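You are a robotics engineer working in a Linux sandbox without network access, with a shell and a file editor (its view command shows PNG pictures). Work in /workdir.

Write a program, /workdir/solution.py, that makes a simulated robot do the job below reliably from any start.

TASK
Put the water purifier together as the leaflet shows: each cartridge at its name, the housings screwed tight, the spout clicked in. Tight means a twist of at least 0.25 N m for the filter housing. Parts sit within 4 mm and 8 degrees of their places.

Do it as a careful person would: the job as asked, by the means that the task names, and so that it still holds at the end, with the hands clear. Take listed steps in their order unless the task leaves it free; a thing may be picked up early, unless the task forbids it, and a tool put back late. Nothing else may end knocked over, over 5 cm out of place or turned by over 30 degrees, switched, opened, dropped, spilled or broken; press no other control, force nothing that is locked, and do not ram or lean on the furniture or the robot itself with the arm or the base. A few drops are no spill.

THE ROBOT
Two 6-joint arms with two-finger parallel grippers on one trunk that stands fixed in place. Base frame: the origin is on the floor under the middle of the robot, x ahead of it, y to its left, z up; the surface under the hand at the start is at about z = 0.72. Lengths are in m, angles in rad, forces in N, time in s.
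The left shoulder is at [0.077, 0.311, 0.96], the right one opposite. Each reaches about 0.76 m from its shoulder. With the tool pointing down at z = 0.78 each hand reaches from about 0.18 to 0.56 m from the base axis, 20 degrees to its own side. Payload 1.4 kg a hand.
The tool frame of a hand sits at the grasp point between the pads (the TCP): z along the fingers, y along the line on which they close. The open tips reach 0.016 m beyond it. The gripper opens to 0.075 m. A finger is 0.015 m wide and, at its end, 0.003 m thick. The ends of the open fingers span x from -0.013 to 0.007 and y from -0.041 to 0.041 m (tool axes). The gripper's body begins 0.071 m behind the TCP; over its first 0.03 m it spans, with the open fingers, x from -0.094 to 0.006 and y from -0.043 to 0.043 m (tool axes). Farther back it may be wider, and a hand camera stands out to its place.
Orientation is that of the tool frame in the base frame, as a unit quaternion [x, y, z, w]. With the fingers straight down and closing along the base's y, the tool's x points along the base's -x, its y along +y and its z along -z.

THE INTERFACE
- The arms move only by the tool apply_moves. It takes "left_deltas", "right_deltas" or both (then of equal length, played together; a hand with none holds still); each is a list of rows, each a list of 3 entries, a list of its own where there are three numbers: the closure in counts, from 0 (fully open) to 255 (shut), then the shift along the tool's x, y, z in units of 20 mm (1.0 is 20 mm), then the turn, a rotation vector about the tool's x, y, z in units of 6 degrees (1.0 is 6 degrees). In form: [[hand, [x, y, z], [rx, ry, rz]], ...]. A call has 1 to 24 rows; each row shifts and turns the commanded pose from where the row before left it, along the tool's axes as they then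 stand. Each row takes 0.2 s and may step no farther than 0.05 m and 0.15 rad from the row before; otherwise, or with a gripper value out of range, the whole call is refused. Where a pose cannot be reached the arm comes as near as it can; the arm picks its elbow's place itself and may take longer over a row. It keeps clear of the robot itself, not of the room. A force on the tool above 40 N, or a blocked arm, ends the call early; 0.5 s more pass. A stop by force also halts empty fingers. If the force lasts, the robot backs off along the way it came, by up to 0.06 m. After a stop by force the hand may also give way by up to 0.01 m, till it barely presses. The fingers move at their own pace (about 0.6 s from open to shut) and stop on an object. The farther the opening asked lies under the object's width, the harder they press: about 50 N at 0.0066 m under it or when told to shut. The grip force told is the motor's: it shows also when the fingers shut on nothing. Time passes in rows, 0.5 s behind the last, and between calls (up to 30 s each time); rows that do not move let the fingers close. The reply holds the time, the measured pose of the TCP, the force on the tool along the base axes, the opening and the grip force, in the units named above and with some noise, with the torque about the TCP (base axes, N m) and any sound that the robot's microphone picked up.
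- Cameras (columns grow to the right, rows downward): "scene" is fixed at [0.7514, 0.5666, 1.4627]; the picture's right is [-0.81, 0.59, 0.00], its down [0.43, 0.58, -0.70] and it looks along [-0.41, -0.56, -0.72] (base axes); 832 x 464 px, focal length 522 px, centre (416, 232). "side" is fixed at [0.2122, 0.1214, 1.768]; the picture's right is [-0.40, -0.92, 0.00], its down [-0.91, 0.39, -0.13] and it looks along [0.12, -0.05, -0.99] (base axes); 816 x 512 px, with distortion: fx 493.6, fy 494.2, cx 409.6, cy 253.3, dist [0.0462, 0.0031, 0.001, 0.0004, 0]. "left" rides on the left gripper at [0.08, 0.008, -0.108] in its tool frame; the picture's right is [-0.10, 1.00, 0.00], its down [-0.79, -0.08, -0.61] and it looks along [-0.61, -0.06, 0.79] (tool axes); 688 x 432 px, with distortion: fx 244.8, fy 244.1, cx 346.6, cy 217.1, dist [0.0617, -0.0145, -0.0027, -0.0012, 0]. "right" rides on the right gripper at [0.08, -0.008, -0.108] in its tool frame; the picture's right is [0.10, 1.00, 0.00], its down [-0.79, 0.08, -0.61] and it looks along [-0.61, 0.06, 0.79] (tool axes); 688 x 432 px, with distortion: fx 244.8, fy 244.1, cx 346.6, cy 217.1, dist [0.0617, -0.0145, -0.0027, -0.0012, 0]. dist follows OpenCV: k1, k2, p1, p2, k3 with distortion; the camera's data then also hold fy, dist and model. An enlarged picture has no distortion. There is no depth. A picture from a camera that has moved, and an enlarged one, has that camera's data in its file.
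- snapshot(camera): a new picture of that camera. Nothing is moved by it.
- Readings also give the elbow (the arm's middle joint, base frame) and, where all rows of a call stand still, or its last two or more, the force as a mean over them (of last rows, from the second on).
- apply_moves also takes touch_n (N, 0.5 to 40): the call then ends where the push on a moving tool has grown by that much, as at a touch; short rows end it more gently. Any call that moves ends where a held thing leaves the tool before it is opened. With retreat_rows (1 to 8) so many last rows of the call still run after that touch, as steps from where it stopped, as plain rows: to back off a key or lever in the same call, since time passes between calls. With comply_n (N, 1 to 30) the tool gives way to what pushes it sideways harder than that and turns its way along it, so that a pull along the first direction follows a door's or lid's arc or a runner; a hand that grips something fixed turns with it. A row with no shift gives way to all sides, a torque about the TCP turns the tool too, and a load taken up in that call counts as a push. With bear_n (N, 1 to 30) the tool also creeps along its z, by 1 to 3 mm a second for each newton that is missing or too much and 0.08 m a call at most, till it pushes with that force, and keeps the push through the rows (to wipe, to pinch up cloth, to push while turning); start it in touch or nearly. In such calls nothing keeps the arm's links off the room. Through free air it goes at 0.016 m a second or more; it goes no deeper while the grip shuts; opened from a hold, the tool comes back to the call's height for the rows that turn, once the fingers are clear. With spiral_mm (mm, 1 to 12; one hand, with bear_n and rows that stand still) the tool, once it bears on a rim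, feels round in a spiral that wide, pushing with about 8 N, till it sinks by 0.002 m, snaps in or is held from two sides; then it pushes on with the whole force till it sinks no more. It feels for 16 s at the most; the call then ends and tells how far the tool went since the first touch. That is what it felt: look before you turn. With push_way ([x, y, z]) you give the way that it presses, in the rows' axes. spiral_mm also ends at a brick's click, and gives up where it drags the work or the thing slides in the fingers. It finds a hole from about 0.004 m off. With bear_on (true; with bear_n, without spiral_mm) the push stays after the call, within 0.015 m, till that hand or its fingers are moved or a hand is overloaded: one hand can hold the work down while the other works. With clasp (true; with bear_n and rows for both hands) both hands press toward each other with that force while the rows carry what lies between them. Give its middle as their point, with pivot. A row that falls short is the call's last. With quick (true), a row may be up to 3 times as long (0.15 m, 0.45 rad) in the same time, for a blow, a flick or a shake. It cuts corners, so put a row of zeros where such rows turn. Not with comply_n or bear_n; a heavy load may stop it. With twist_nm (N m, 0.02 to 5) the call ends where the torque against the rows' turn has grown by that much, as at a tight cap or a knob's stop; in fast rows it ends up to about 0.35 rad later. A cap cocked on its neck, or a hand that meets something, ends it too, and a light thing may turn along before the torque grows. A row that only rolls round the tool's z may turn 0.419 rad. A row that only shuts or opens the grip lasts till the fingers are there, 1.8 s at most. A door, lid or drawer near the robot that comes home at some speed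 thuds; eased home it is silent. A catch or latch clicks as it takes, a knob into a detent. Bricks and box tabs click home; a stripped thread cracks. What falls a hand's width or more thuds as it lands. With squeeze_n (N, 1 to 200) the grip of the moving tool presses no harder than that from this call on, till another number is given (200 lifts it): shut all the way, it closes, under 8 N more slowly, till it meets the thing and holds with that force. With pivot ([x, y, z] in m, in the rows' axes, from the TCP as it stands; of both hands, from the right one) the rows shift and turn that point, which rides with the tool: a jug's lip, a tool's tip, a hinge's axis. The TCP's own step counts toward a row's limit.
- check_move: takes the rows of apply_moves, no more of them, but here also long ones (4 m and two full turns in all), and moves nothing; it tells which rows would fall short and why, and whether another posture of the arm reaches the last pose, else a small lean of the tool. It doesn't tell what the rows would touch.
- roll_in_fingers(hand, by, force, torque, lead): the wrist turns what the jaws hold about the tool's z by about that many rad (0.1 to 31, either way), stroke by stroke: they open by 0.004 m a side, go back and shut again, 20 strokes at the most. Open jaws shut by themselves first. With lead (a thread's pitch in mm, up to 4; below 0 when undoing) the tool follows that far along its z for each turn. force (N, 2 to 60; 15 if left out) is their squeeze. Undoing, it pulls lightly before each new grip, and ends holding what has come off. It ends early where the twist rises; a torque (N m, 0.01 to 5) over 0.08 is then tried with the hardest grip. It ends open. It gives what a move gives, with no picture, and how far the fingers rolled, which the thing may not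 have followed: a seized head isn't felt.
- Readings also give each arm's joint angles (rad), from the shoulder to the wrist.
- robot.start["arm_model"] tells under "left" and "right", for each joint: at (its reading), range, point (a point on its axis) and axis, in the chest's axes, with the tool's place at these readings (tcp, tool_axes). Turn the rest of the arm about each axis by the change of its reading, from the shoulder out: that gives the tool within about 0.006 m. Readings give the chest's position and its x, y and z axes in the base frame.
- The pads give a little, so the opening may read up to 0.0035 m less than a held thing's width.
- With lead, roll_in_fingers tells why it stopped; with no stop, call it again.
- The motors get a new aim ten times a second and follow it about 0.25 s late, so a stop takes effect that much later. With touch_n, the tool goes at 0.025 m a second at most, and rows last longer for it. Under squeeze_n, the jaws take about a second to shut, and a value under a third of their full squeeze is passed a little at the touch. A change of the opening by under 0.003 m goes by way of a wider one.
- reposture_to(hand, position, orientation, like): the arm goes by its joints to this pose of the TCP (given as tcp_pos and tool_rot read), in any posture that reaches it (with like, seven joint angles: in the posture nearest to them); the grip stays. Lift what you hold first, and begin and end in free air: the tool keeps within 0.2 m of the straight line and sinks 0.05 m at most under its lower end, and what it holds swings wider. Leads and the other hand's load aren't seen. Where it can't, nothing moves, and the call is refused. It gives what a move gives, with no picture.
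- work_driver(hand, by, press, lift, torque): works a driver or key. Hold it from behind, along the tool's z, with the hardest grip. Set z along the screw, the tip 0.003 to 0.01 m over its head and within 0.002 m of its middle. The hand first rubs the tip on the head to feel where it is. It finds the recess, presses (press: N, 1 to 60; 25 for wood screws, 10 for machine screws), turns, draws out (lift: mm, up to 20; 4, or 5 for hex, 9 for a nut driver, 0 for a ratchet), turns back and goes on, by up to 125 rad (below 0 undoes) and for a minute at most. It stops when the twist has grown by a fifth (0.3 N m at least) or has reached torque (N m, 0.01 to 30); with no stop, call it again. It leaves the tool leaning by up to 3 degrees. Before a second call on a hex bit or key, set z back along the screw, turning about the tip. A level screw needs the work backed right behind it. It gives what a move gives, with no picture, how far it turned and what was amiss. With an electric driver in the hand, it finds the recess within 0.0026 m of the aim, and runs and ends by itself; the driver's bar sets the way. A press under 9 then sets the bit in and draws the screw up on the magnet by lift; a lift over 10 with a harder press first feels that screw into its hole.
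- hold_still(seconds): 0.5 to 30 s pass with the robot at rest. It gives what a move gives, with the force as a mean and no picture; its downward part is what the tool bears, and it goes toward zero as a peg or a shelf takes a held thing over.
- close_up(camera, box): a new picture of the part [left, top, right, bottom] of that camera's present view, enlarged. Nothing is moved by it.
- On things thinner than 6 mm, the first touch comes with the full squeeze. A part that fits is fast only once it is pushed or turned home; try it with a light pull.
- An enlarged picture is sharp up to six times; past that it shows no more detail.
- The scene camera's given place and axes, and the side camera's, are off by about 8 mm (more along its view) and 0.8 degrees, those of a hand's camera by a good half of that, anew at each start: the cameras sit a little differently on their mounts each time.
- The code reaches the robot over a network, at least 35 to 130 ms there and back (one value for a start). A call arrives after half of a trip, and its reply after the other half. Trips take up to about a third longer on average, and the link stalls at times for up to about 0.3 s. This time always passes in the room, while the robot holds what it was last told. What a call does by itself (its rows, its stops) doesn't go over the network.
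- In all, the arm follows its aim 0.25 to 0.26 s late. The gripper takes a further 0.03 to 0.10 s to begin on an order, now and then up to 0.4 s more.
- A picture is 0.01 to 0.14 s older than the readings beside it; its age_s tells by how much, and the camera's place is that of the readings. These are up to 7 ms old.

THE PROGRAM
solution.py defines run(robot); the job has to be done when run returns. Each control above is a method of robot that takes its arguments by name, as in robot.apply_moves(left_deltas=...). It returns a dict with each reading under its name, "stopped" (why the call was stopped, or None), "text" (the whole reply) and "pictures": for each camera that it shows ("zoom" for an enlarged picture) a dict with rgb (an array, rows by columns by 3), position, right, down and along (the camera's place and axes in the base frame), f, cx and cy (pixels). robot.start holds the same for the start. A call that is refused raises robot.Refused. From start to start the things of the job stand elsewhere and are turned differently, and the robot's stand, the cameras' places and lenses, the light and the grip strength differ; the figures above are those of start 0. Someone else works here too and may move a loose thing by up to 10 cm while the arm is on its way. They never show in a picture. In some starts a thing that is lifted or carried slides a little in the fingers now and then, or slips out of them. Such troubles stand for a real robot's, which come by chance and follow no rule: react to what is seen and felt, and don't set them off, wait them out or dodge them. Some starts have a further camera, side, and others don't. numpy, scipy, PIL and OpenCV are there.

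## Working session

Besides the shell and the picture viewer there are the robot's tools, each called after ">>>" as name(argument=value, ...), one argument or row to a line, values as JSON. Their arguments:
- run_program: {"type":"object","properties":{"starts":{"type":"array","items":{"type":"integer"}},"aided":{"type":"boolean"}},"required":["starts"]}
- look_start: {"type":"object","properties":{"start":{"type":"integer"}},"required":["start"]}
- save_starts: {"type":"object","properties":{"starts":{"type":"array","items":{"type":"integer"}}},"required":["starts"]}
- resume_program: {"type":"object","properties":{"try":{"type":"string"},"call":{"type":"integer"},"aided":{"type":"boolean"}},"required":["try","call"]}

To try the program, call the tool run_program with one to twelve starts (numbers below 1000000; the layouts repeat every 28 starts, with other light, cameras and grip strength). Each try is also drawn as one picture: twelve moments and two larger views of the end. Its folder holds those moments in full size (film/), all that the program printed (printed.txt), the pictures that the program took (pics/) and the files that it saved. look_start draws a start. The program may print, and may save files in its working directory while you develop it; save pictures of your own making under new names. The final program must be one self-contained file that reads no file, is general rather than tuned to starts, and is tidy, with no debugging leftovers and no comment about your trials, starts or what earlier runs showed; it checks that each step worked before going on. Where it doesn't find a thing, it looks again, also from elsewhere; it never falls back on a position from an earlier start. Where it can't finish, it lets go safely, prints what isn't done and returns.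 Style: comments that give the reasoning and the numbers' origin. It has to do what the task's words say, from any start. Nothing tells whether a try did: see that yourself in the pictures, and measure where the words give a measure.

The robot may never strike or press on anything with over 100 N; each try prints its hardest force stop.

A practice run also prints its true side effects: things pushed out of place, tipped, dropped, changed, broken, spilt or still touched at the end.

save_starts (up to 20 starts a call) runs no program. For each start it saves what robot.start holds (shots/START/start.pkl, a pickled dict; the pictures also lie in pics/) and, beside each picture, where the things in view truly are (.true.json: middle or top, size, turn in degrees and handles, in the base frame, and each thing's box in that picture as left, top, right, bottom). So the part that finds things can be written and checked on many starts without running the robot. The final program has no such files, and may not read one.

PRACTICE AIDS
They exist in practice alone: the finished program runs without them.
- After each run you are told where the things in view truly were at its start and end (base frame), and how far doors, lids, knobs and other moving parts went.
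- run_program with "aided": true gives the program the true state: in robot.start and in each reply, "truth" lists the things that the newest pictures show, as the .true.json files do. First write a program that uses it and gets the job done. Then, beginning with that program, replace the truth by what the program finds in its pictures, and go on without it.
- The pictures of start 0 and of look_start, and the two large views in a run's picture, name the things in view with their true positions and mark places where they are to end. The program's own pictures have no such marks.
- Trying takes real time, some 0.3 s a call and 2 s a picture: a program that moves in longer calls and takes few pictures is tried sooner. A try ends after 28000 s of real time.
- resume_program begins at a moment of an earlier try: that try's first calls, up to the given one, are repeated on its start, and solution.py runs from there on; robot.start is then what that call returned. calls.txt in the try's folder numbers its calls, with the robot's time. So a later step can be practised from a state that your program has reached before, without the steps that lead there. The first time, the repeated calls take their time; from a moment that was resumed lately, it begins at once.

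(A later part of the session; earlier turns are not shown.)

View /workdir/view/m.png

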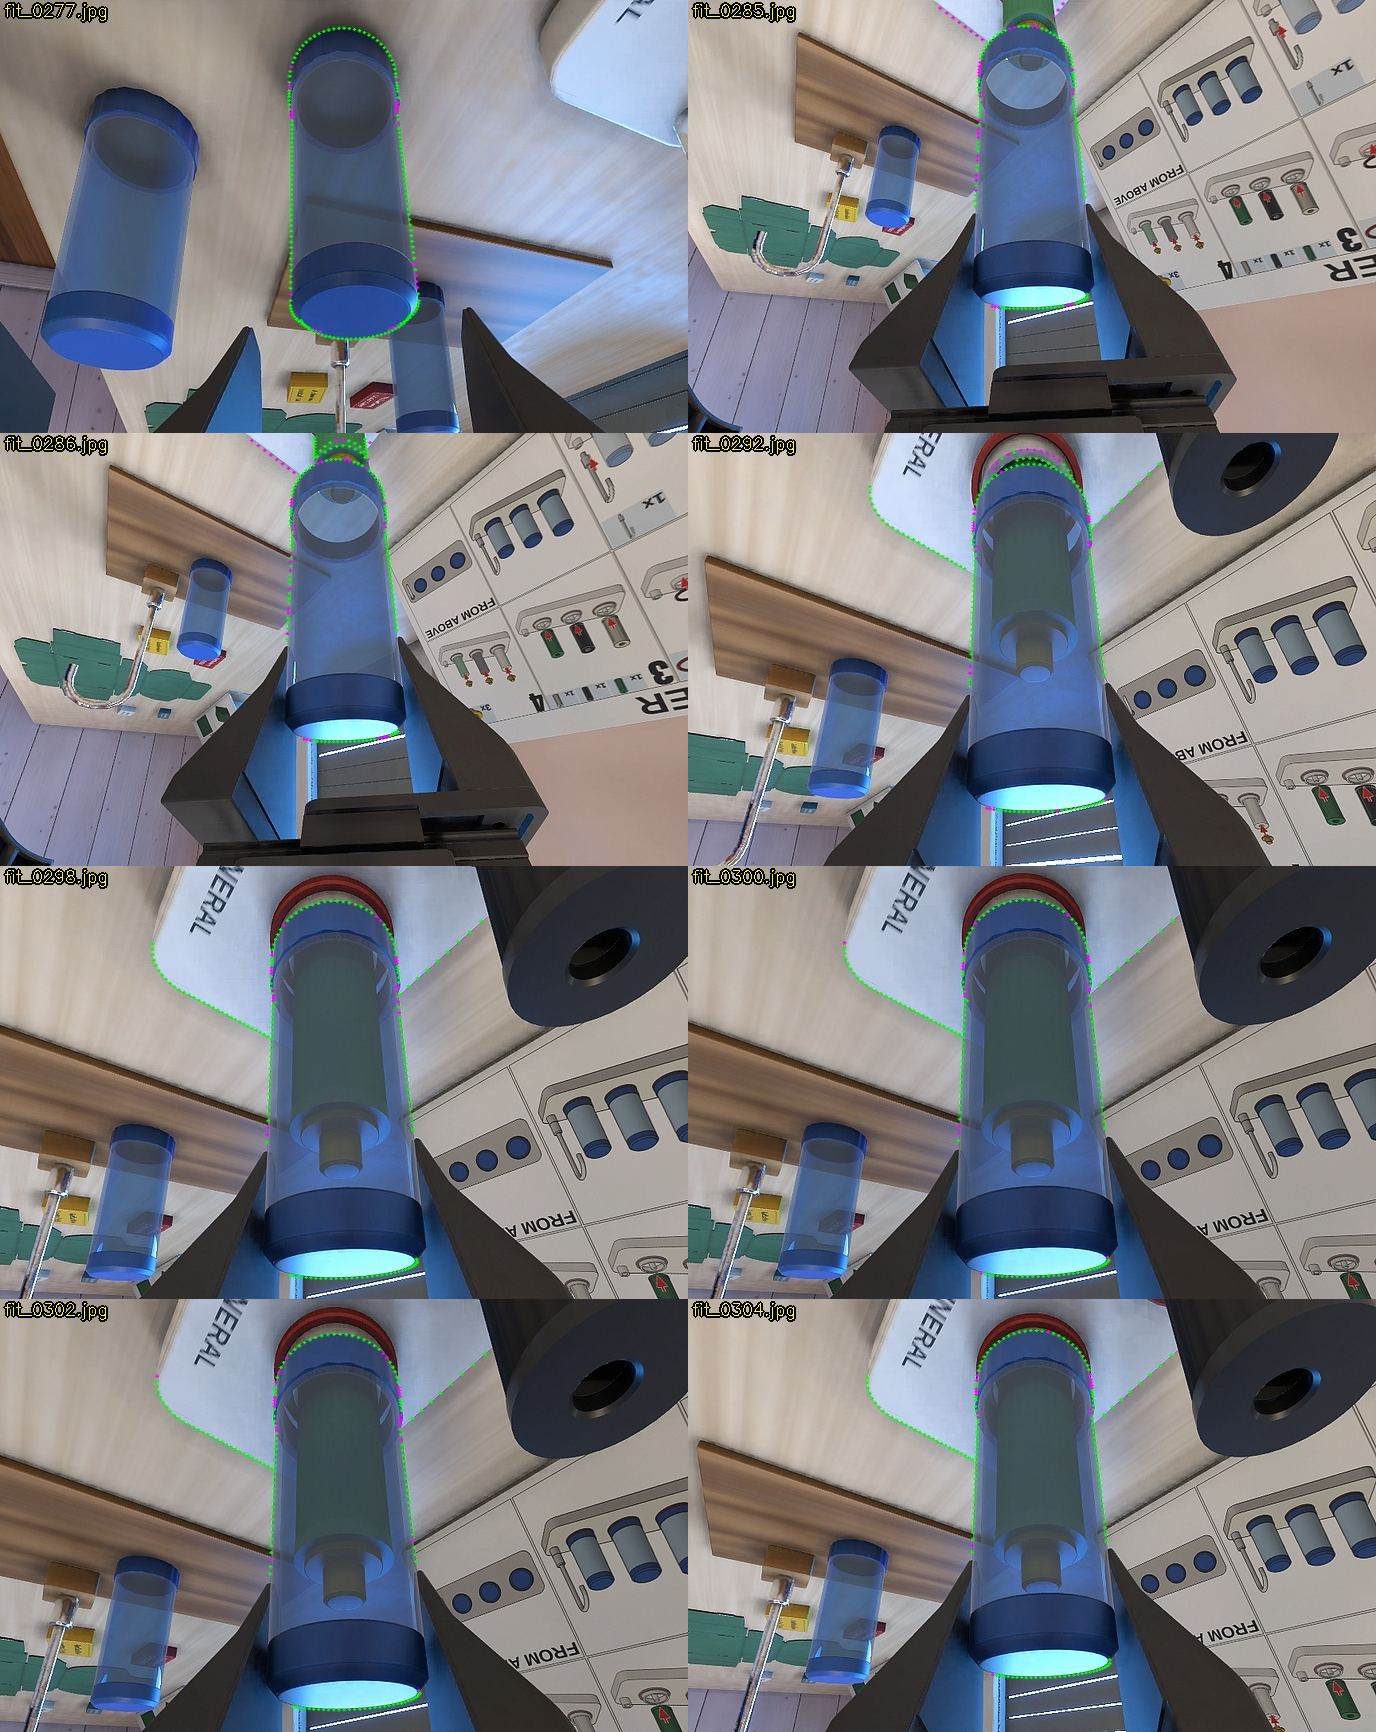

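```bash
cd /workdir && wc -l src/*.py exp/*.py tools/*.py && cat src/00_head.py src/10_arm.py
```

```text
   114 src/00_head.py
   251 src/10_arm.py
   296 src/20_shapes.py
   179 src/30_view.py
   172 src/40_map.py
    76 src/50_find.py
    97 src/60_room.py
    44 src/70_parts.py
   238 src/80_job.py
   146 exp/common.py
    18 exp/e1.py
    36 exp/e2.py
    33 exp/e3.py
    22 exp/e4.py
    27 exp/e5.py
    24 exp/g5.py
    46 exp/g6.py
    15 exp/g7.py
    44 exp/lib0.py
    98 exp/lib1.py
    15 exp/p1.py
    22 exp/p2.py
    15 exp/p3.py
     6 exp/p4.py
    12 exp/p5.py
    20 exp/p6.py
    22 exp/s1.py
    67 tools/basefit.py
    25 tools/cols.py
    17 tools/data.py
    23 tools/dev.py
    35 tools/efit.py
    54 tools/fing.py
     9 tools/g1.py
    29 tools/g2.py
    18 tools/g3.py
    51 tools/g4.py
    36 tools/geo.py
    59 tools/harness.py
    26 tools/kin0.py
    26 tools/maps.py
     9 tools/mkcal.py
    13 tools/mos.py
    36 tools/off.py
    16 tools/stiff.py
    28 tools/t_base.py
     8 tools/truth.py
  2673 total
"""Put the water purifier together: seal rings, cartridges, end plugs, housings, spout."""
import functools
import heapq
import itertools
import math

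import cv2
import numpy as np

X, Y, Z = np.eye(3)
TABLE = 0.72


class Trouble(Exception):
    """A step did not work out; the text says which."""


# ---------------------------------------------------------------- geometry
# A pose is a 4 x 4 matrix; most helpers also take stacks of them. Lengths are in m, angles in rad.

def turn(vector):
    return cv2.Rodrigues(np.asarray(vector, float))[0]


def turn_vector(rot):
    sine = np.array([rot[2, 1] - rot[1, 2], rot[0, 2] - rot[2, 0], rot[1, 0] - rot[0, 1]]) / 2
    size, cosine = length(sine), (rot[0, 0] + rot[1, 1] + rot[2, 2] - 1) / 2
    if size < 1e-6:
        return sine if cosine > 0 else cv2.Rodrigues(np.array(rot[:3, :3]))[0].ravel()
    return sine * math.atan2(size, cosine) / size


def about(axis, angle):
    first, second = (axis + 1) % 3, (axis + 2) % 3
    rot = np.zeros(np.shape(angle) + (3, 3))
    rot[..., axis, axis] = 1
    rot[..., first, first] = rot[..., second, second] = np.cos(angle)
    rot[..., second, first] = np.sin(angle)
    rot[..., first, second] = -rot[..., second, first]
    return rot


about_x, about_y, about_z = (functools.partial(about, axis) for axis in range(3))


def pose(rot=np.eye(3), at=(0, 0, 0)):
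    out = np.zeros(np.broadcast_shapes(rot.shape[:-2], np.shape(at)[:-1]) + (4, 4))
    out[..., :3, :3], out[..., :3, 3], out[..., 3, 3] = rot, at, 1
    return out


def upright(x, y, z, yaw=0.0):
    return pose(about_z(yaw), [x, y, z])


def inverse(frame):
    rot = frame[..., :3, :3].swapaxes(-1, -2)
    return pose(rot, -(rot @ frame[..., :3, 3:])[..., 0])


def carry(frame, points):
    points, shift = np.asarray(points, float), frame[..., :3, 3]
    if frame.ndim > 2 and points.ndim > 1:
        shift = shift[..., None, :]
    return points @ frame[..., :3, :3].swapaxes(-1, -2) + shift


def shifted(frame, by):
    return pose(frame[..., :3, :3], frame[..., :3, 3] + by)


def nudged(frame, step):
    """The frame turned about its own origin by step[:3] and shifted by step[3:]."""
    return pose(turn(step[:3]) @ frame[:3, :3], frame[:3, 3] + step[3:])


def difference(a, b):
    """The step that takes b to a."""
    return np.concatenate([turn_vector(a[:3, :3] @ b[:3, :3].T), a[:3, 3] - b[:3, 3]])


def length(vector):
    return math.sqrt(vector @ vector)


def unit(vectors):
    vectors = np.asarray(vectors, float)
    return vectors / (np.linalg.norm(vectors, axis=-1, keepdims=True) + 1e-12)


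def cross(a, b):
    """Cross product along the last axis; much faster than numpy's on small arrays."""
    return a[..., [1, 2, 0]] * b[..., [2, 0, 1]] - a[..., [2, 0, 1]] * b[..., [1, 2, 0]]


def heading(vector):
    return math.atan2(vector[1], vector[0])


def wrapped(angle):
    return (angle + math.pi) % (2 * math.pi) - math.pi


def swing(start, end):
    """The smallest rotation that takes one unit vector to another."""
    axis = cross(start, end)
    return turn(unit(axis) * math.atan2(length(axis), start @ end))


def hand_axes(yaw, tilt=0.0):
    """Fingers down, then tilted towards the heading yaw; the camera is on the side behind them."""
    return about_z(yaw) @ about_y(np.negative(tilt)) @ np.diag([-1.0, 1.0, -1.0])


# ---------------------------------------------------------------- the arms
# Link lengths and joint ranges are those of robot.start["arm_model"]. The joints are: swing,
# shoulder, elbow, wrist pitch, wrist yaw, roll (the third of the seven readings is a dummy).

SIDE = {"left": 1, "right": -1}
LOW = np.array([-2.583, -1.536, 0.035, -1.536, 0.035, -2.059])
HIGH = np.array([3.019, 2.059, 3.054, 1.536, 3.107, 2.059])
UPPER_ARM, FOREARM, WRIST_LINK = 0.264, np.array([0.245, 0, 0.06]), 0.074
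WRIST_TO_TCP = np.array([0.044, 0, 0.1663])
TOOL_AT_REST = about_y(math.pi / 2)
# A joint acts as a spring (N m/rad, from its lag under a known load) with dry friction: it comes
# to rest about this far (rad) behind its aim.
STIFFNESS = np.array([80.0, 80, 80, 10, 10, 10])
FRICTION_LAG = np.array([0.006, 0.027, 0.019, 0.019, 0.015, 0.014])
FULL_OPENING = 0.075


def shoulder(side):
    return np.array([0.06, 0.3 * side, 0.96])


def forward(side, q):
    """Tool pose, and a point on and the direction of each joint's axis."""
    q = np.moveaxis(q, -1, 0)
    swung, pitch = about_z(-side * q[0]), q[1] + q[2] - math.pi / 2
    top = shoulder(side) + 0.02 * swung[..., 0]
    elbow = top + (swung @ about_y(q[1]))[..., 2] * UPPER_ARM
    cuff = elbow + swung @ about_y(pitch) @ FOREARM
    bent = swung @ about_y(pitch + q[3])
    wrist = cuff + WRIST_LINK * bent[..., 0]
    turned = bent @ about_z(side * (q[4] - math.pi / 2))
    rot = turned @ about_x(-side * q[5]) @ TOOL_AT_REST
    across = swung[..., 1]
    return (pose(rot, wrist + rot @ WRIST_TO_TCP),
            np.stack([top - 0.02 * swung[..., 0], top, elbow, cuff, wrist, wrist], -2),
            np.stack([-side * swung[..., 2], across, across, across, side * bent[..., 2], -side * turned[..., 0]], -2))


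def backward(side, tool):
    """Joint angles for a tool pose with the elbow up; a pose too far away gives a straight elbow."""
    x, y, z = np.moveaxis(carry(tool, -WRIST_TO_TCP) - shoulder(side), -1, 0)
    swung = np.arctan2(y, x)
    local = about_z(-swung) @ tool[..., :3, :3] @ TOOL_AT_REST.T
    yaw = np.arcsin(np.clip(local[..., 1, 0], -1, 1))
    pitch, roll = np.arctan2(-local[..., 2, 0], local[..., 0, 0]), np.arctan2(-local[..., 1, 2], local[..., 1, 1])
    out, up = np.hypot(x, y) - 0.02 - WRIST_LINK * np.cos(pitch), z + WRIST_LINK * np.sin(pitch)
    fore = length(FOREARM)
    bend = np.arccos(np.clip((out * out + up * up - UPPER_ARM ** 2 - fore ** 2) / (2 * UPPER_ARM * fore), -1, 1))
    lift = np.arctan2(out, up) - np.arctan2(fore * np.sin(bend), UPPER_ARM + fore * np.cos(bend))
    elbow = bend + math.atan2(FOREARM[2], FOREARM[0])
    return np.stack([-side * swung, lift, elbow, pitch - lift - elbow + math.pi / 2,
                     math.pi / 2 + side * yaw, -side * roll], -1)


def jacobian(side, q, point=None):
    """Turn (rows 0 to 2) and shift (rows 3 to 5) of a point on the tool for each joint."""
    tool, origins, axes = forward(side, q)
    point = tool[:3, 3] if point is None else point
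    return np.vstack([axes.T, cross(axes, point - origins).T])


def leeway(q):
    """Distance (rad) to the nearest joint limit; a nearly straight elbow counts as one."""
    return np.minimum(np.minimum(q - LOW, HIGH - q).min(-1), q[..., 2] - 0.45)


class Arm:
    """Moves one arm by joint angles, leading each joint by its friction lag."""

    def __init__(self, link, name):
        self.link, self.name, self.side = link, name, SIDE[name]
        self.closure = 0
        self.aim = self.q
        self.lag_up, self.lag_down = FRICTION_LAG.copy(), -FRICTION_LAG
        self.pulse_boost = np.zeros((2, 6))

    def reading(self, what):
        return self.link.readings[self.name + "_" + what]

    @property
    def opening(self):
        return self.reading("opening")

    @property
    def q(self):
        """The joint readings have three decimals, the TCP four: refine the one by the other."""
        q = np.delete(self.reading("joint angles"), 2)
        shift = jacobian(self.side, q)[3:]
        error = self.reading("tcp_pos") - forward(self.side, q)[0][:3, 3]
        return q + shift.T @ np.linalg.solve(shift @ shift.T + 0.03 * np.eye(3), error)

    def slack(self):
        """Offset of the aim at which friction holds a joint equally well both ways."""
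        return (self.lag_up + self.lag_down) / 2

    def rows(self, aims):
        rows, here = [], forward(self.side, self.aim)[0]
        for aim in aims:
            there = forward(self.side, aim)[0]
            step = inverse(here) @ there
            rows.append([self.closure, (step[:3, 3] / 0.02).tolist(), (turn_vector(step) / math.radians(6)).tolist()])
            here = there
        return rows

    def stride(self, a, b):
        step = difference(forward(self.side, a)[0], forward(self.side, b)[0])
        return length(step[3:]), length(step[:3])

    def lead(self, path, pace, force=None):
        """Aims, one a row, that take the joints along the path and make the tool exert the force."""
        here = self.q
        dense = []
        for a, b in zip([here] + list(path), path):
            far, turned = self.stride(a, b)
            count = max(1, math.ceil(max(far / pace, turned / min(0.12, 5 * pace), np.abs(b - a).max() / 0.2)))
            dense += [a + (b - a) * (k + 1) / count for k in range(count)]
        if pace > 0.01:
            # Ease out, so that inertia does not carry the joints past their usual lag.
            before = dense[-2] if len(dense) > 1 else here
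            dense[-1:] = [before + (dense[-1] - before) * share for share in (0.55, 0.85, 1)]
        half = (self.lag_up - self.lag_down) / 2
        way = np.clip((self.aim - here - self.slack()) / half, -0.5, 0.5)
        aims, last = [], self.aim
        for k, q in enumerate(dense):
            ahead = dense[min(k + 3, len(dense) - 1)] - (dense[k - 1] if k else here)
            way = np.where(np.abs(ahead) > 0.0015, np.sign(ahead), way)
            aim = q + self.slack() + way * half
            if force is not None:
                aim = aim + jacobian(self.side, q)[3:].T @ force / STIFFNESS
            aims += self.ramp(last, aim)
            last = aims[-1]
        return aims

    def ramp(self, start, aim):
        """Aims from start to aim that keep within the 0.05 m and 0.15 rad of a row."""
        aim = np.clip(aim, LOW + 0.005, HIGH - 0.005)
        for count in itertools.count(1):
            aims = [start + (aim - start) * (k + 1) / count for k in range(count)]
            if all(far < 0.049 and turned < 0.147 for far, turned in map(self.stride, [start] + aims, aims)):
                return aims

    def follow(self, path, pace=0.036, force=None, rest=1):
        """Go through a list of joint vectors, at most pace (m) a row."""
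        start = self.q
        aims = self.lead(path, pace, force)
        self.link.play({self: aims + aims[-1:] * rest})
        if force is None and rest:
            self.learn_lag(path[-1] - (path[-2] if len(path) > 1 else start))

    def learn_lag(self, last_step):
        """Friction differs between arms, so follow the lag of joints that have just slid."""
        lag = self.aim - self.q
        for known, way in ((self.lag_up, 1), (self.lag_down, -1)):
            slid = (way * last_step > 0.02) & (np.abs(lag - known) < 0.012)
            known[slid] += 0.3 * (lag - known)[slid]

    def settle(self, goal, point, way, tolerance, tries=8):
        """Bring a point in the tool frame onto the line along way on which the joints goal have it.

        Under a steady aim a joint breaks loose with a jump of 5 to 10 mrad, some mm at the tool. A
        pulse of one row moves it by as little as 1 mrad and leaves no tension behind. The wrist
        answers pulses most evenly, so it does the last millimetres alone.
        """
        sideways = np.eye(3) - np.outer(way, way)
        for _ in range(tries):
            q = self.q
            effect = jacobian(self.side, q, carry(forward(self.side, q)[0], point))
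            turned, error = np.split(effect @ (goal - q), 2)
            off = length(sideways @ error)
            if abs(error @ way) > 0.002 or length(turned) > 0.035 or off > 0.005:
                step = np.where(np.abs(goal - q) > 0.003, goal - q, 0)
            elif off > tolerance:
                wrist, step = sideways @ effect[3:, 3:5], np.zeros(6)
                step[3:5] = np.linalg.solve(wrist.T @ wrist + 0.001 * np.eye(2), wrist.T @ error)
                step[np.abs(step) < min(0.001, np.abs(step).max() / 2)] = 0
            else:
                return
            if np.abs(step).max() > 0.02:
                self.follow([q + step], rest=2)
            else:
                self.pulse(np.clip(step, -0.01, 0.01))

    def pulse(self, step):
        q, way = self.q, np.sign(step)
        half, which = (self.lag_up - self.lag_down) / 2, ((way > 0).astype(int), np.arange(6))
        size = half * (1.55 + self.pulse_boost[which]) + 2.2 * np.abs(step)
        rest = q + self.slack()
        self.link.play({self: [rest + way * size, rest + 0.5 * step]}, quick=True)
        note("pulse", self.name, (step * 1e4).round().astype(int).tolist(), ((self.q - q) * 1e4).round().astype(int).tolist(), (size * 1e4).round().astype(int).tolist())
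        short = (np.abs(step) - way * (self.q - q)) * np.abs(way)
        self.pulse_boost[which] = np.clip(self.pulse_boost[which] + np.clip(short / half, -0.25, 0.25), -0.4, 1.0)

    def relax(self):
        """Take the tension out of the joints without moving them."""
        self.link.play({self: self.ramp(self.aim, self.q + self.slack())})

    def ask_opening(self, opening):
        """The fingers go to this opening during the next move."""
        self.closure = int(round(255 * (1 - min(opening, FULL_OPENING) / FULL_OPENING)))

    def set_opening(self, opening, squeeze=200):
        self.ask_opening(opening)
        self.link.play({self: [self.aim] * 2}, squeeze_n=squeeze)

    def resync(self):
        """After a call that ended early the aim is unknown; reposture_to sets it absolutely."""
        q = self.q
        tool = forward(self.side, q)[0]
        vector = turn_vector(tool)
        angle = length(vector)
        self.link.call("reposture_to", hand=self.name, position=tool[:3, 3].tolist(),
                       orientation=[*(unit(vector) * math.sin(angle / 2)), math.cos(angle / 2)],
                       like=np.insert(q, 2, 0).tolist())
        self.aim = q


class Stopped(Trouble):
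    """A move ended before its last row."""


class Link:
    """The connection to the robot and its newest readings."""

    def __init__(self, robot):
        self.robot, self.readings = robot, robot.start

    def call(self, name, **arguments):
        reply = getattr(self.robot, name)(**arguments)
        if "time_s" in reply:
            self.readings = reply
        return reply

    def play(self, aims, **options):
        """Play a list of aims for one arm or for both."""
        count = max(map(len, aims.values()))
        aims = {arm: own + own[-1:] * (count - len(own)) for arm, own in aims.items()}
        for first in range(0, count, 24):
            part = {arm: own[first:first + 24] for arm, own in aims.items()}
            reply = self.call("apply_moves", **{arm.name + "_deltas": arm.rows(own) for arm, own in part.items()},
                              **options)
            for arm, own in part.items():
                arm.aim = own[-1]
            if reply["stopped"] or "out of reach" in reply["text"]:
                for arm in part:
                    if "commanded pose is now the measured one" in reply["text"]:
                        arm.aim = arm.q
                    else:
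                        arm.resync()
                raise Stopped(reply["stopped"] or "a pose was out of reach")
```

```bash
cd /workdir && cat src/20_shapes.py
```

```text
# ---------------------------------------------------------------- shapes
# A shape lists the edges that an eye sees of it: points, tangents, outward normals, and the step
# in log RGB that is expected across the edge on the way out (zero: any step will do). Sizes were
# measured by fitting these models to enlarged pictures.

LIGHTER = unit([1, 1, 1])
ANY_STEP = np.zeros(3)


def circle(radius, height, spacing, centre=(0, 0)):
    count = int(np.clip(2 * math.pi * radius / spacing, 10, 72))
    angle = (np.arange(count) + 0.5) * 2 * math.pi / count
    out = np.stack([np.cos(angle), np.sin(angle), 0 * angle], 1)
    return np.array([*centre, height]) + radius * out, cross(Z, out), out


def line(start, end, normal, spacing):
    start, end = np.asarray(start, float), np.asarray(end, float)
    count = int(np.clip(length(end - start) / spacing, 1, 40))
    points = start + np.outer((np.arange(count) + 0.5) / count, end - start)
    return points, np.tile(unit(end - start), (count, 1)), np.tile(normal, (count, 1))


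def joined(parts):
    """parts: (points, tangents, normals), colour step, and which of the points count."""
    rows = [np.hstack([*edge, np.tile(step, (len(edge[0]), 1))])[keep] for edge, step, keep in parts]
    return np.split(np.vstack(rows), 4, axis=1)


ALL = slice(None)


def pierces(eye, points, solids, near, far, bore=0.0):
    """Whether the sight lines meet a tube (radius, bottom, top) on the z axis, between the shares
    near and far of the way to the points."""
    ray = points - eye
    rise = np.where(np.abs(ray[:, 2]) < 1e-9, 1e-9, ray[:, 2])
    closest = -(ray[:, :2] @ eye[:2]) / ((ray[:, :2] ** 2).sum(1) + 1e-12)

    def off_axis(share):
        return np.hypot(*(eye[:2] + share[:, None] * ray[:, :2]).T)

    hit = np.zeros(len(points), bool)
    for radius, bottom, top in solids:
        a, b = (bottom - eye[2]) / rise, (top - eye[2]) / rise
        first, last = np.maximum(np.minimum(a, b), near), np.minimum(np.maximum(a, b), far)
        meets = (first < last) & (off_axis(np.clip(closest, first, last)) < radius)
        hit |= meets & (np.maximum(off_axis(first), off_axis(last)) > bore) if bore else meets
    return hit


def flanks(eye, radius, bottom, top, spacing):
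    """The two straight lines in the outline of a cylinder."""
    away = math.hypot(eye[0], eye[1])
    outs = [about_z(heading(eye) + way * math.acos(radius / away))[:, 0] for way in (-1, 1) if away > radius]
    return [line(out * radius + Z * bottom, out * radius + Z * top, out, spacing) for out in outs]


def rim(eye, spacing, radius, height, chamfer, up, outward=1):
    """A cylinder's rim, and the part of it over which the sight line grazes."""
    points, tangents, out = circle(radius, height, spacing)
    out = out * outward
    sideways, endways = ((eye - points) * out).sum(1), (eye[2] - height) * up
    normals = unit(out * abs(endways) + Z * up * np.abs(sideways)[:, None])
    steep = (np.abs(sideways) < abs(endways))[:, None]
    return (points - chamfer * np.where(steep, Z * up, out), tangents, normals), sideways * endways < 0


def block(frame, half_x, half_y, bottom, top, radius=0.0):
    """An obstacle: a prism on the frame's z axis over an oblong that is widened by the radius."""
    return frame, (half_x, half_y, bottom, top, radius)


class Lathe:
    """A stack of cylinders (radius, bottom, top) with chamfered rims; z = 0 is its foot.

    outline is the colour step across its outline; marks are circles (radius, height) drawn on it.
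    """

    bore = 0.0

    def __init__(self, solids, chamfers, outline, marks=()):
        self.solids, self.chamfers, self.outline, self.marks = solids, chamfers, outline, marks
        self.radius, self.height = max(solid[0] for solid in solids), solids[-1][2]
        self.middle = Z * self.height / 2

    def blocks(self, at):
        return [block(at, 0, 0, bottom, top, radius) for radius, bottom, top in self.solids]

    def distance(self, eye):
        return length(eye - self.middle)

    def screens(self, at):
        """What hides other things in a picture."""
        return [(at, self.solids, self.bore)]

    def balls(self):
        inset = min(0.6 * self.radius, self.height / 2)
        heights = np.linspace(inset, self.height - inset, math.ceil(self.height / self.radius))
        return np.array([[0, 0, z, self.radius] for z in heights])

    def edges(self, eye, spacing):
        parts = []
        for (radius, bottom, top), chamfer in zip(self.solids, self.chamfers):
            found = [rim(eye, spacing, radius, height, chamfer, up) for height, up in ((bottom, -1), (top, 1))
                     if (radius, height) not in self.marks]
            if top - bottom > 0.005:
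                found += [(edge, True) for edge in flanks(eye, radius, bottom + 0.001, top - 0.001, spacing)]
            for edge, grazed in found:
                clear = ~pierces(eye, edge[0] + 0.0012 * edge[2], self.solids, 0, 9)
                parts.append((edge, self.outline, grazed & clear))
        for radius, height in self.marks:
            edge = circle(radius, height, spacing)
            off = 0.0003 * edge[2] + Z * 0.0003 * np.sign(height - self.middle[2])
            parts.append((edge, ANY_STEP, ~pierces(eye, edge[0] + off, self.solids, 0, 1)))
        return joined(parts)


class Hoop(Lathe):
    """A seal ring: its bore is part of its outline."""

    def __init__(self, bore, *arguments):
        super().__init__(*arguments)
        self.bore = bore

    def balls(self):
        return np.column_stack([circle(self.bore - 0.003, self.height / 2, 1)[0], [0.008] * 10])

    def edges(self, eye, spacing):
        rims = [rim(eye, spacing, radius, height, self.chamfers[0], up, outward)
                for radius, outward in ((self.radius, 1), (self.bore, -1))
                for height, up in ((0, -1), (self.height, 1))]
        return joined([(edge, self.outline, grazed) for edge, grazed in rims])


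class Spout(Lathe):
    """Stem and sleeve on the z axis, and a tube that arches over towards -y."""

    tube, arch, shank, tail = 0.004, 0.028, 0.169, 0.012

    def __init__(self):
        super().__init__([(0.0055, 0, 0.019), (0.009, 0.019, 0.049)], [0.001, 0.001], ANY_STEP)
        self.height, self.middle = self.shank + self.arch + self.tube, Z * 0.12

    def blocks(self, at):
        return super().blocks(at) + [
            block(at, 0, 0, 0, self.shank, self.tube),
            block(at @ pose(at=-Y * self.arch), 0, self.arch, self.shank - self.tail, self.height, self.tube)]

    def balls(self):
        points = np.vstack([np.outer(np.arange(0.005, 0.05, 0.012), Z), next(self.centre_line(0.012))])
        return np.column_stack([points, [self.radius] * len(points)])

    def centre_line(self, spacing):
        """Points and tangents of the tube."""
        angle = np.arange(0, math.pi, max(spacing, 0.002) / self.arch)
        out = np.stack([0 * angle, np.cos(angle), np.sin(angle)], 1)
        top, end = Z * self.shank, Z * self.shank - Y * 2 * self.arch
        pieces = [line(Z * (self.solids[-1][2] + 0.004), top, X, spacing)[:2],
                  (top + self.arch * (out - Y), cross(X, out)), line(end, end - Z * self.tail, X, spacing)[:2]]
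        return map(np.vstack, zip(*pieces))

    def edges(self, eye, spacing):
        points, tangents = self.centre_line(spacing)
        sight = eye - points
        out = unit(cross(tangents, sight))
        # Where the tube runs along the line of sight it has no clear outline.
        plain = np.abs((unit(sight) * tangents).sum(1)) < 0.97
        tube = joined([((points + way * self.tube * out, tangents, way * out), ANY_STEP, plain) for way in (-1, 1)])
        return [np.vstack(pair) for pair in zip(super().edges(eye, spacing), tube)]


class Base:
    """Origin in the middle of the footprint, x towards the spout's socket, the labels at -y."""

    half_length, half_width, corner, bevel, top = 0.1397, 0.0547, 0.0186, 0.0029, 0.03
    necks = [(-0.098, 0.008), (-0.014, 0.008), (0.07, 0.008)]
    neck_radius, neck_bore, neck_chamfer, neck_top, neck_floor = 0.02352, 0.01935, 0.001, 0.044, 0.0311
    peg_radius, peg_top = 0.005, 0.05
    socket, socket_radius, socket_bore, socket_top = (0.1219, 0.032), 0.0095, 0.00607, 0.0499
    squares, square_half = [(-0.04495, -0.03995), (0.03905, -0.03995)], (0.0052, 0.00683)
    middle, radius = Z * top, 0.15
    to_wood = unit([0.5, -0.1, -0.85])

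    def distance(self, eye):
        return 1.4 * abs(eye[2] - self.top)

    def screens(self, at):
        posts = [(centre, self.neck_radius, self.neck_top) for centre in self.necks]
        posts.append((self.socket, self.socket_radius, self.socket_top))
        return [(at @ upright(*centre, 0), [(radius, self.top, top)], 0) for centre, radius, top in posts]

    def blocks(self, at):
        slab = block(at, self.half_length - self.corner, self.half_width - self.corner, 0, self.top, self.corner)
        return [slab] + [block(where, 0, 0, low, high, radius) for where, [(radius, low, high)], _ in self.screens(at)]

    def neck_edges(self, eye, spacing):
        """Edges of a neck at the origin. Its chamfer and inner parts count only in a close view."""
        close = spacing < 0.0012
        lighter = ANY_STEP if close else LIGHTER
        points, tangents, out = circle(self.neck_bore + self.neck_chamfer, self.neck_top, spacing)
        slope = self.neck_chamfer * (out + Z)
        shown = (unit(eye - points) * (Z - out)).sum(1) * self.neck_chamfer / spacing
        wide = shown > 0.6
        parts = [(circle(self.neck_radius, self.neck_top, spacing), -lighter, ALL),
                 ((points - slope * ((shown > 0) & ~wide)[:, None] / 2, tangents, out), lighter, ALL),
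                 ((points - slope, tangents, out), ANY_STEP, wide)]
        if close:
            wall, peg = [(self.neck_radius, 0, self.neck_top)], [(self.peg_radius + 0.0005, 0, self.peg_top)]
            floor = circle(self.neck_bore, self.neck_floor, spacing)
            parts.append((floor, ANY_STEP, ~pierces(eye, floor[0] - 0.0005 * floor[2], wall, 0, 1, self.neck_bore)
                          & ~pierces(eye, floor[0], peg, 0, 1)))
            parts += [(edge, ANY_STEP, ~pierces(eye, edge[0], wall, 0, 1, self.neck_bore))
                      for edge in flanks(eye, self.peg_radius, self.neck_floor + 0.003, self.peg_top - 0.003, spacing)]
            parts += [(edge, ANY_STEP, ALL)
                      for edge in flanks(eye, self.neck_radius, self.top + 0.003, self.neck_top - 0.001, spacing)]
        return parts

    def edges(self, eye, spacing):
        parts = []
        for centre in np.column_stack([self.necks, np.zeros(3)]):
            for (points, *ways), step, keep in self.neck_edges(eye - centre, spacing):
                parts.append(((points + centre, *ways), step, keep))
        for radius in (self.socket_radius, self.socket_bore):
            parts.append((circle(radius, self.socket_top, spacing / 2, self.socket), ANY_STEP, ALL))
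        for (x, y), way in itertools.product(self.squares, (-1, 1)):
            middle, wide, deep = np.array([x, y, self.top]), X * self.square_half[0], Y * self.square_half[1]
            for out, along in ((wide * way, deep * 0.8), (deep * way, wide * 0.8)):
                parts.append((line(middle + out - along, middle + out + along, unit(out), spacing / 2), LIGHTER, ALL))
        # The far sides of the top show against the table; the near ones fade into the wall.
        long, wide = self.half_length - self.corner, self.half_width - self.corner
        points, tangents, out = circle(self.corner, 0, spacing)
        border = [(points + np.sign(out) * [long, wide, 0], tangents, out)]
        for way in (-1, 1):
            border.append(line([-long, way * self.half_width, 0], [long, way * self.half_width, 0], way * Y, spacing))
            border.append(line([way * self.half_length, -wide, 0], [way * self.half_length, wide, 0], way * X, spacing))
        for points, tangents, out in border:
            core = points - out * self.bevel + Z * (self.top - self.bevel)
            sideways, above = ((eye - core) * out).sum(1), eye[2] - self.top
            normals = unit(out * above - Z * sideways[:, None])
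            parts.append(((core + self.bevel * normals, tangents, normals), self.to_wood, sideways < 0))
        return joined(parts)


class Fingers:
    """Both fingers in the tool frame; y counts outwards from a finger's pad."""

    outer = np.array([[0.006, 0.002, 0.0145], [0.006, 0.007, -0.0123], [0.0061, 0.0224, -0.0488]])
    inner = np.array([[-0.0023, -0.0002, 0.0156], [-0.0122, -0.0004, 0.0069], [-0.0428, 0.0013, -0.0287]])
    end = np.array([[0.005, 0.0003, 0.0154], [0.005, 0.0013, 0.0154]])
    root = np.array([[0.006, 0.0245, -0.062], [0.006, 0.0245, -0.072], [-0.03, 0.024, -0.08], [-0.08, 0.002, -0.062]])
    middle, radius = np.zeros(3), 0.05

    def __init__(self, opening):
        self.opening = opening

    def distance(self, eye):
        return length(eye)

    def placed(self, points, way):
        return (points + Y * self.opening / 2) * [1, way, 1]

    def edges(self, eye, spacing):
        parts = []
        for way in (-1, 1):
            for points, normal in ((self.outer, Y * way), (self.inner, -X - Y * way), (self.end, Z)):
                points = self.placed(points, way)
                for start, end in zip(points, points[1:]):
                    dense = spacing if normal is not Z else 0.0003
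                    parts.append((line(start, end, unit(normal), dense), LIGHTER, ALL))
        return joined(parts)

    def outlines(self):
        """Polygons that cover the hand as its camera sees it."""
        polygon = np.vstack([self.end, self.outer, self.root, self.inner[::-1]])
        body = np.array([[0.006, -0.05, -0.058], [0.006, 0.05, -0.058], [0.006, 0.05, -0.13], [0.006, -0.05, -0.13]])
        return [self.placed(polygon, -1), self.placed(polygon, 1), body]


BASE = Base()
RING = Hoop(0.02415, [(0.0277, 0, 0.005)], [0.00075], unit([-1, 1, 0]))
PLUG = Lathe([(0.005, 0, 0.011), (0.014, 0.011, 0.0142), (0.00735, 0.0142, 0.0274)], [0.0007, 0.0003, 0.0013], unit([-1, -1, 2]))
HOUSING = Lathe([(0.027, 0, 0.0143), (0.0256, 0.0143, 0.1288), (0.0223, 0.1288, 0.132)], [0.0002] * 3, unit([1, 0, -1]))
SPOUT = Spout()


def cartridge(outline, cap=0.01794, body=0.0174, deep=0.0059, bore=0.0064):
    """Its end caps are glossy and mirror the room, so no colour step is expected at their rims."""
    marks = [(cap, 0), (cap, deep), (cap, 0.1 - deep), (cap, 0.1), (bore, 0), (bore, 0.1)]
    return Lathe([(cap, 0, deep), (body, deep, 0.1 - deep), (cap, 0.1 - deep, 0.1)], [0] * 3, outline, marks)


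CARTRIDGES = {"sediment": cartridge(ANY_STEP), "carbon": cartridge(LIGHTER),
              "mineral": cartridge(unit([1, -1, 0]))}
```

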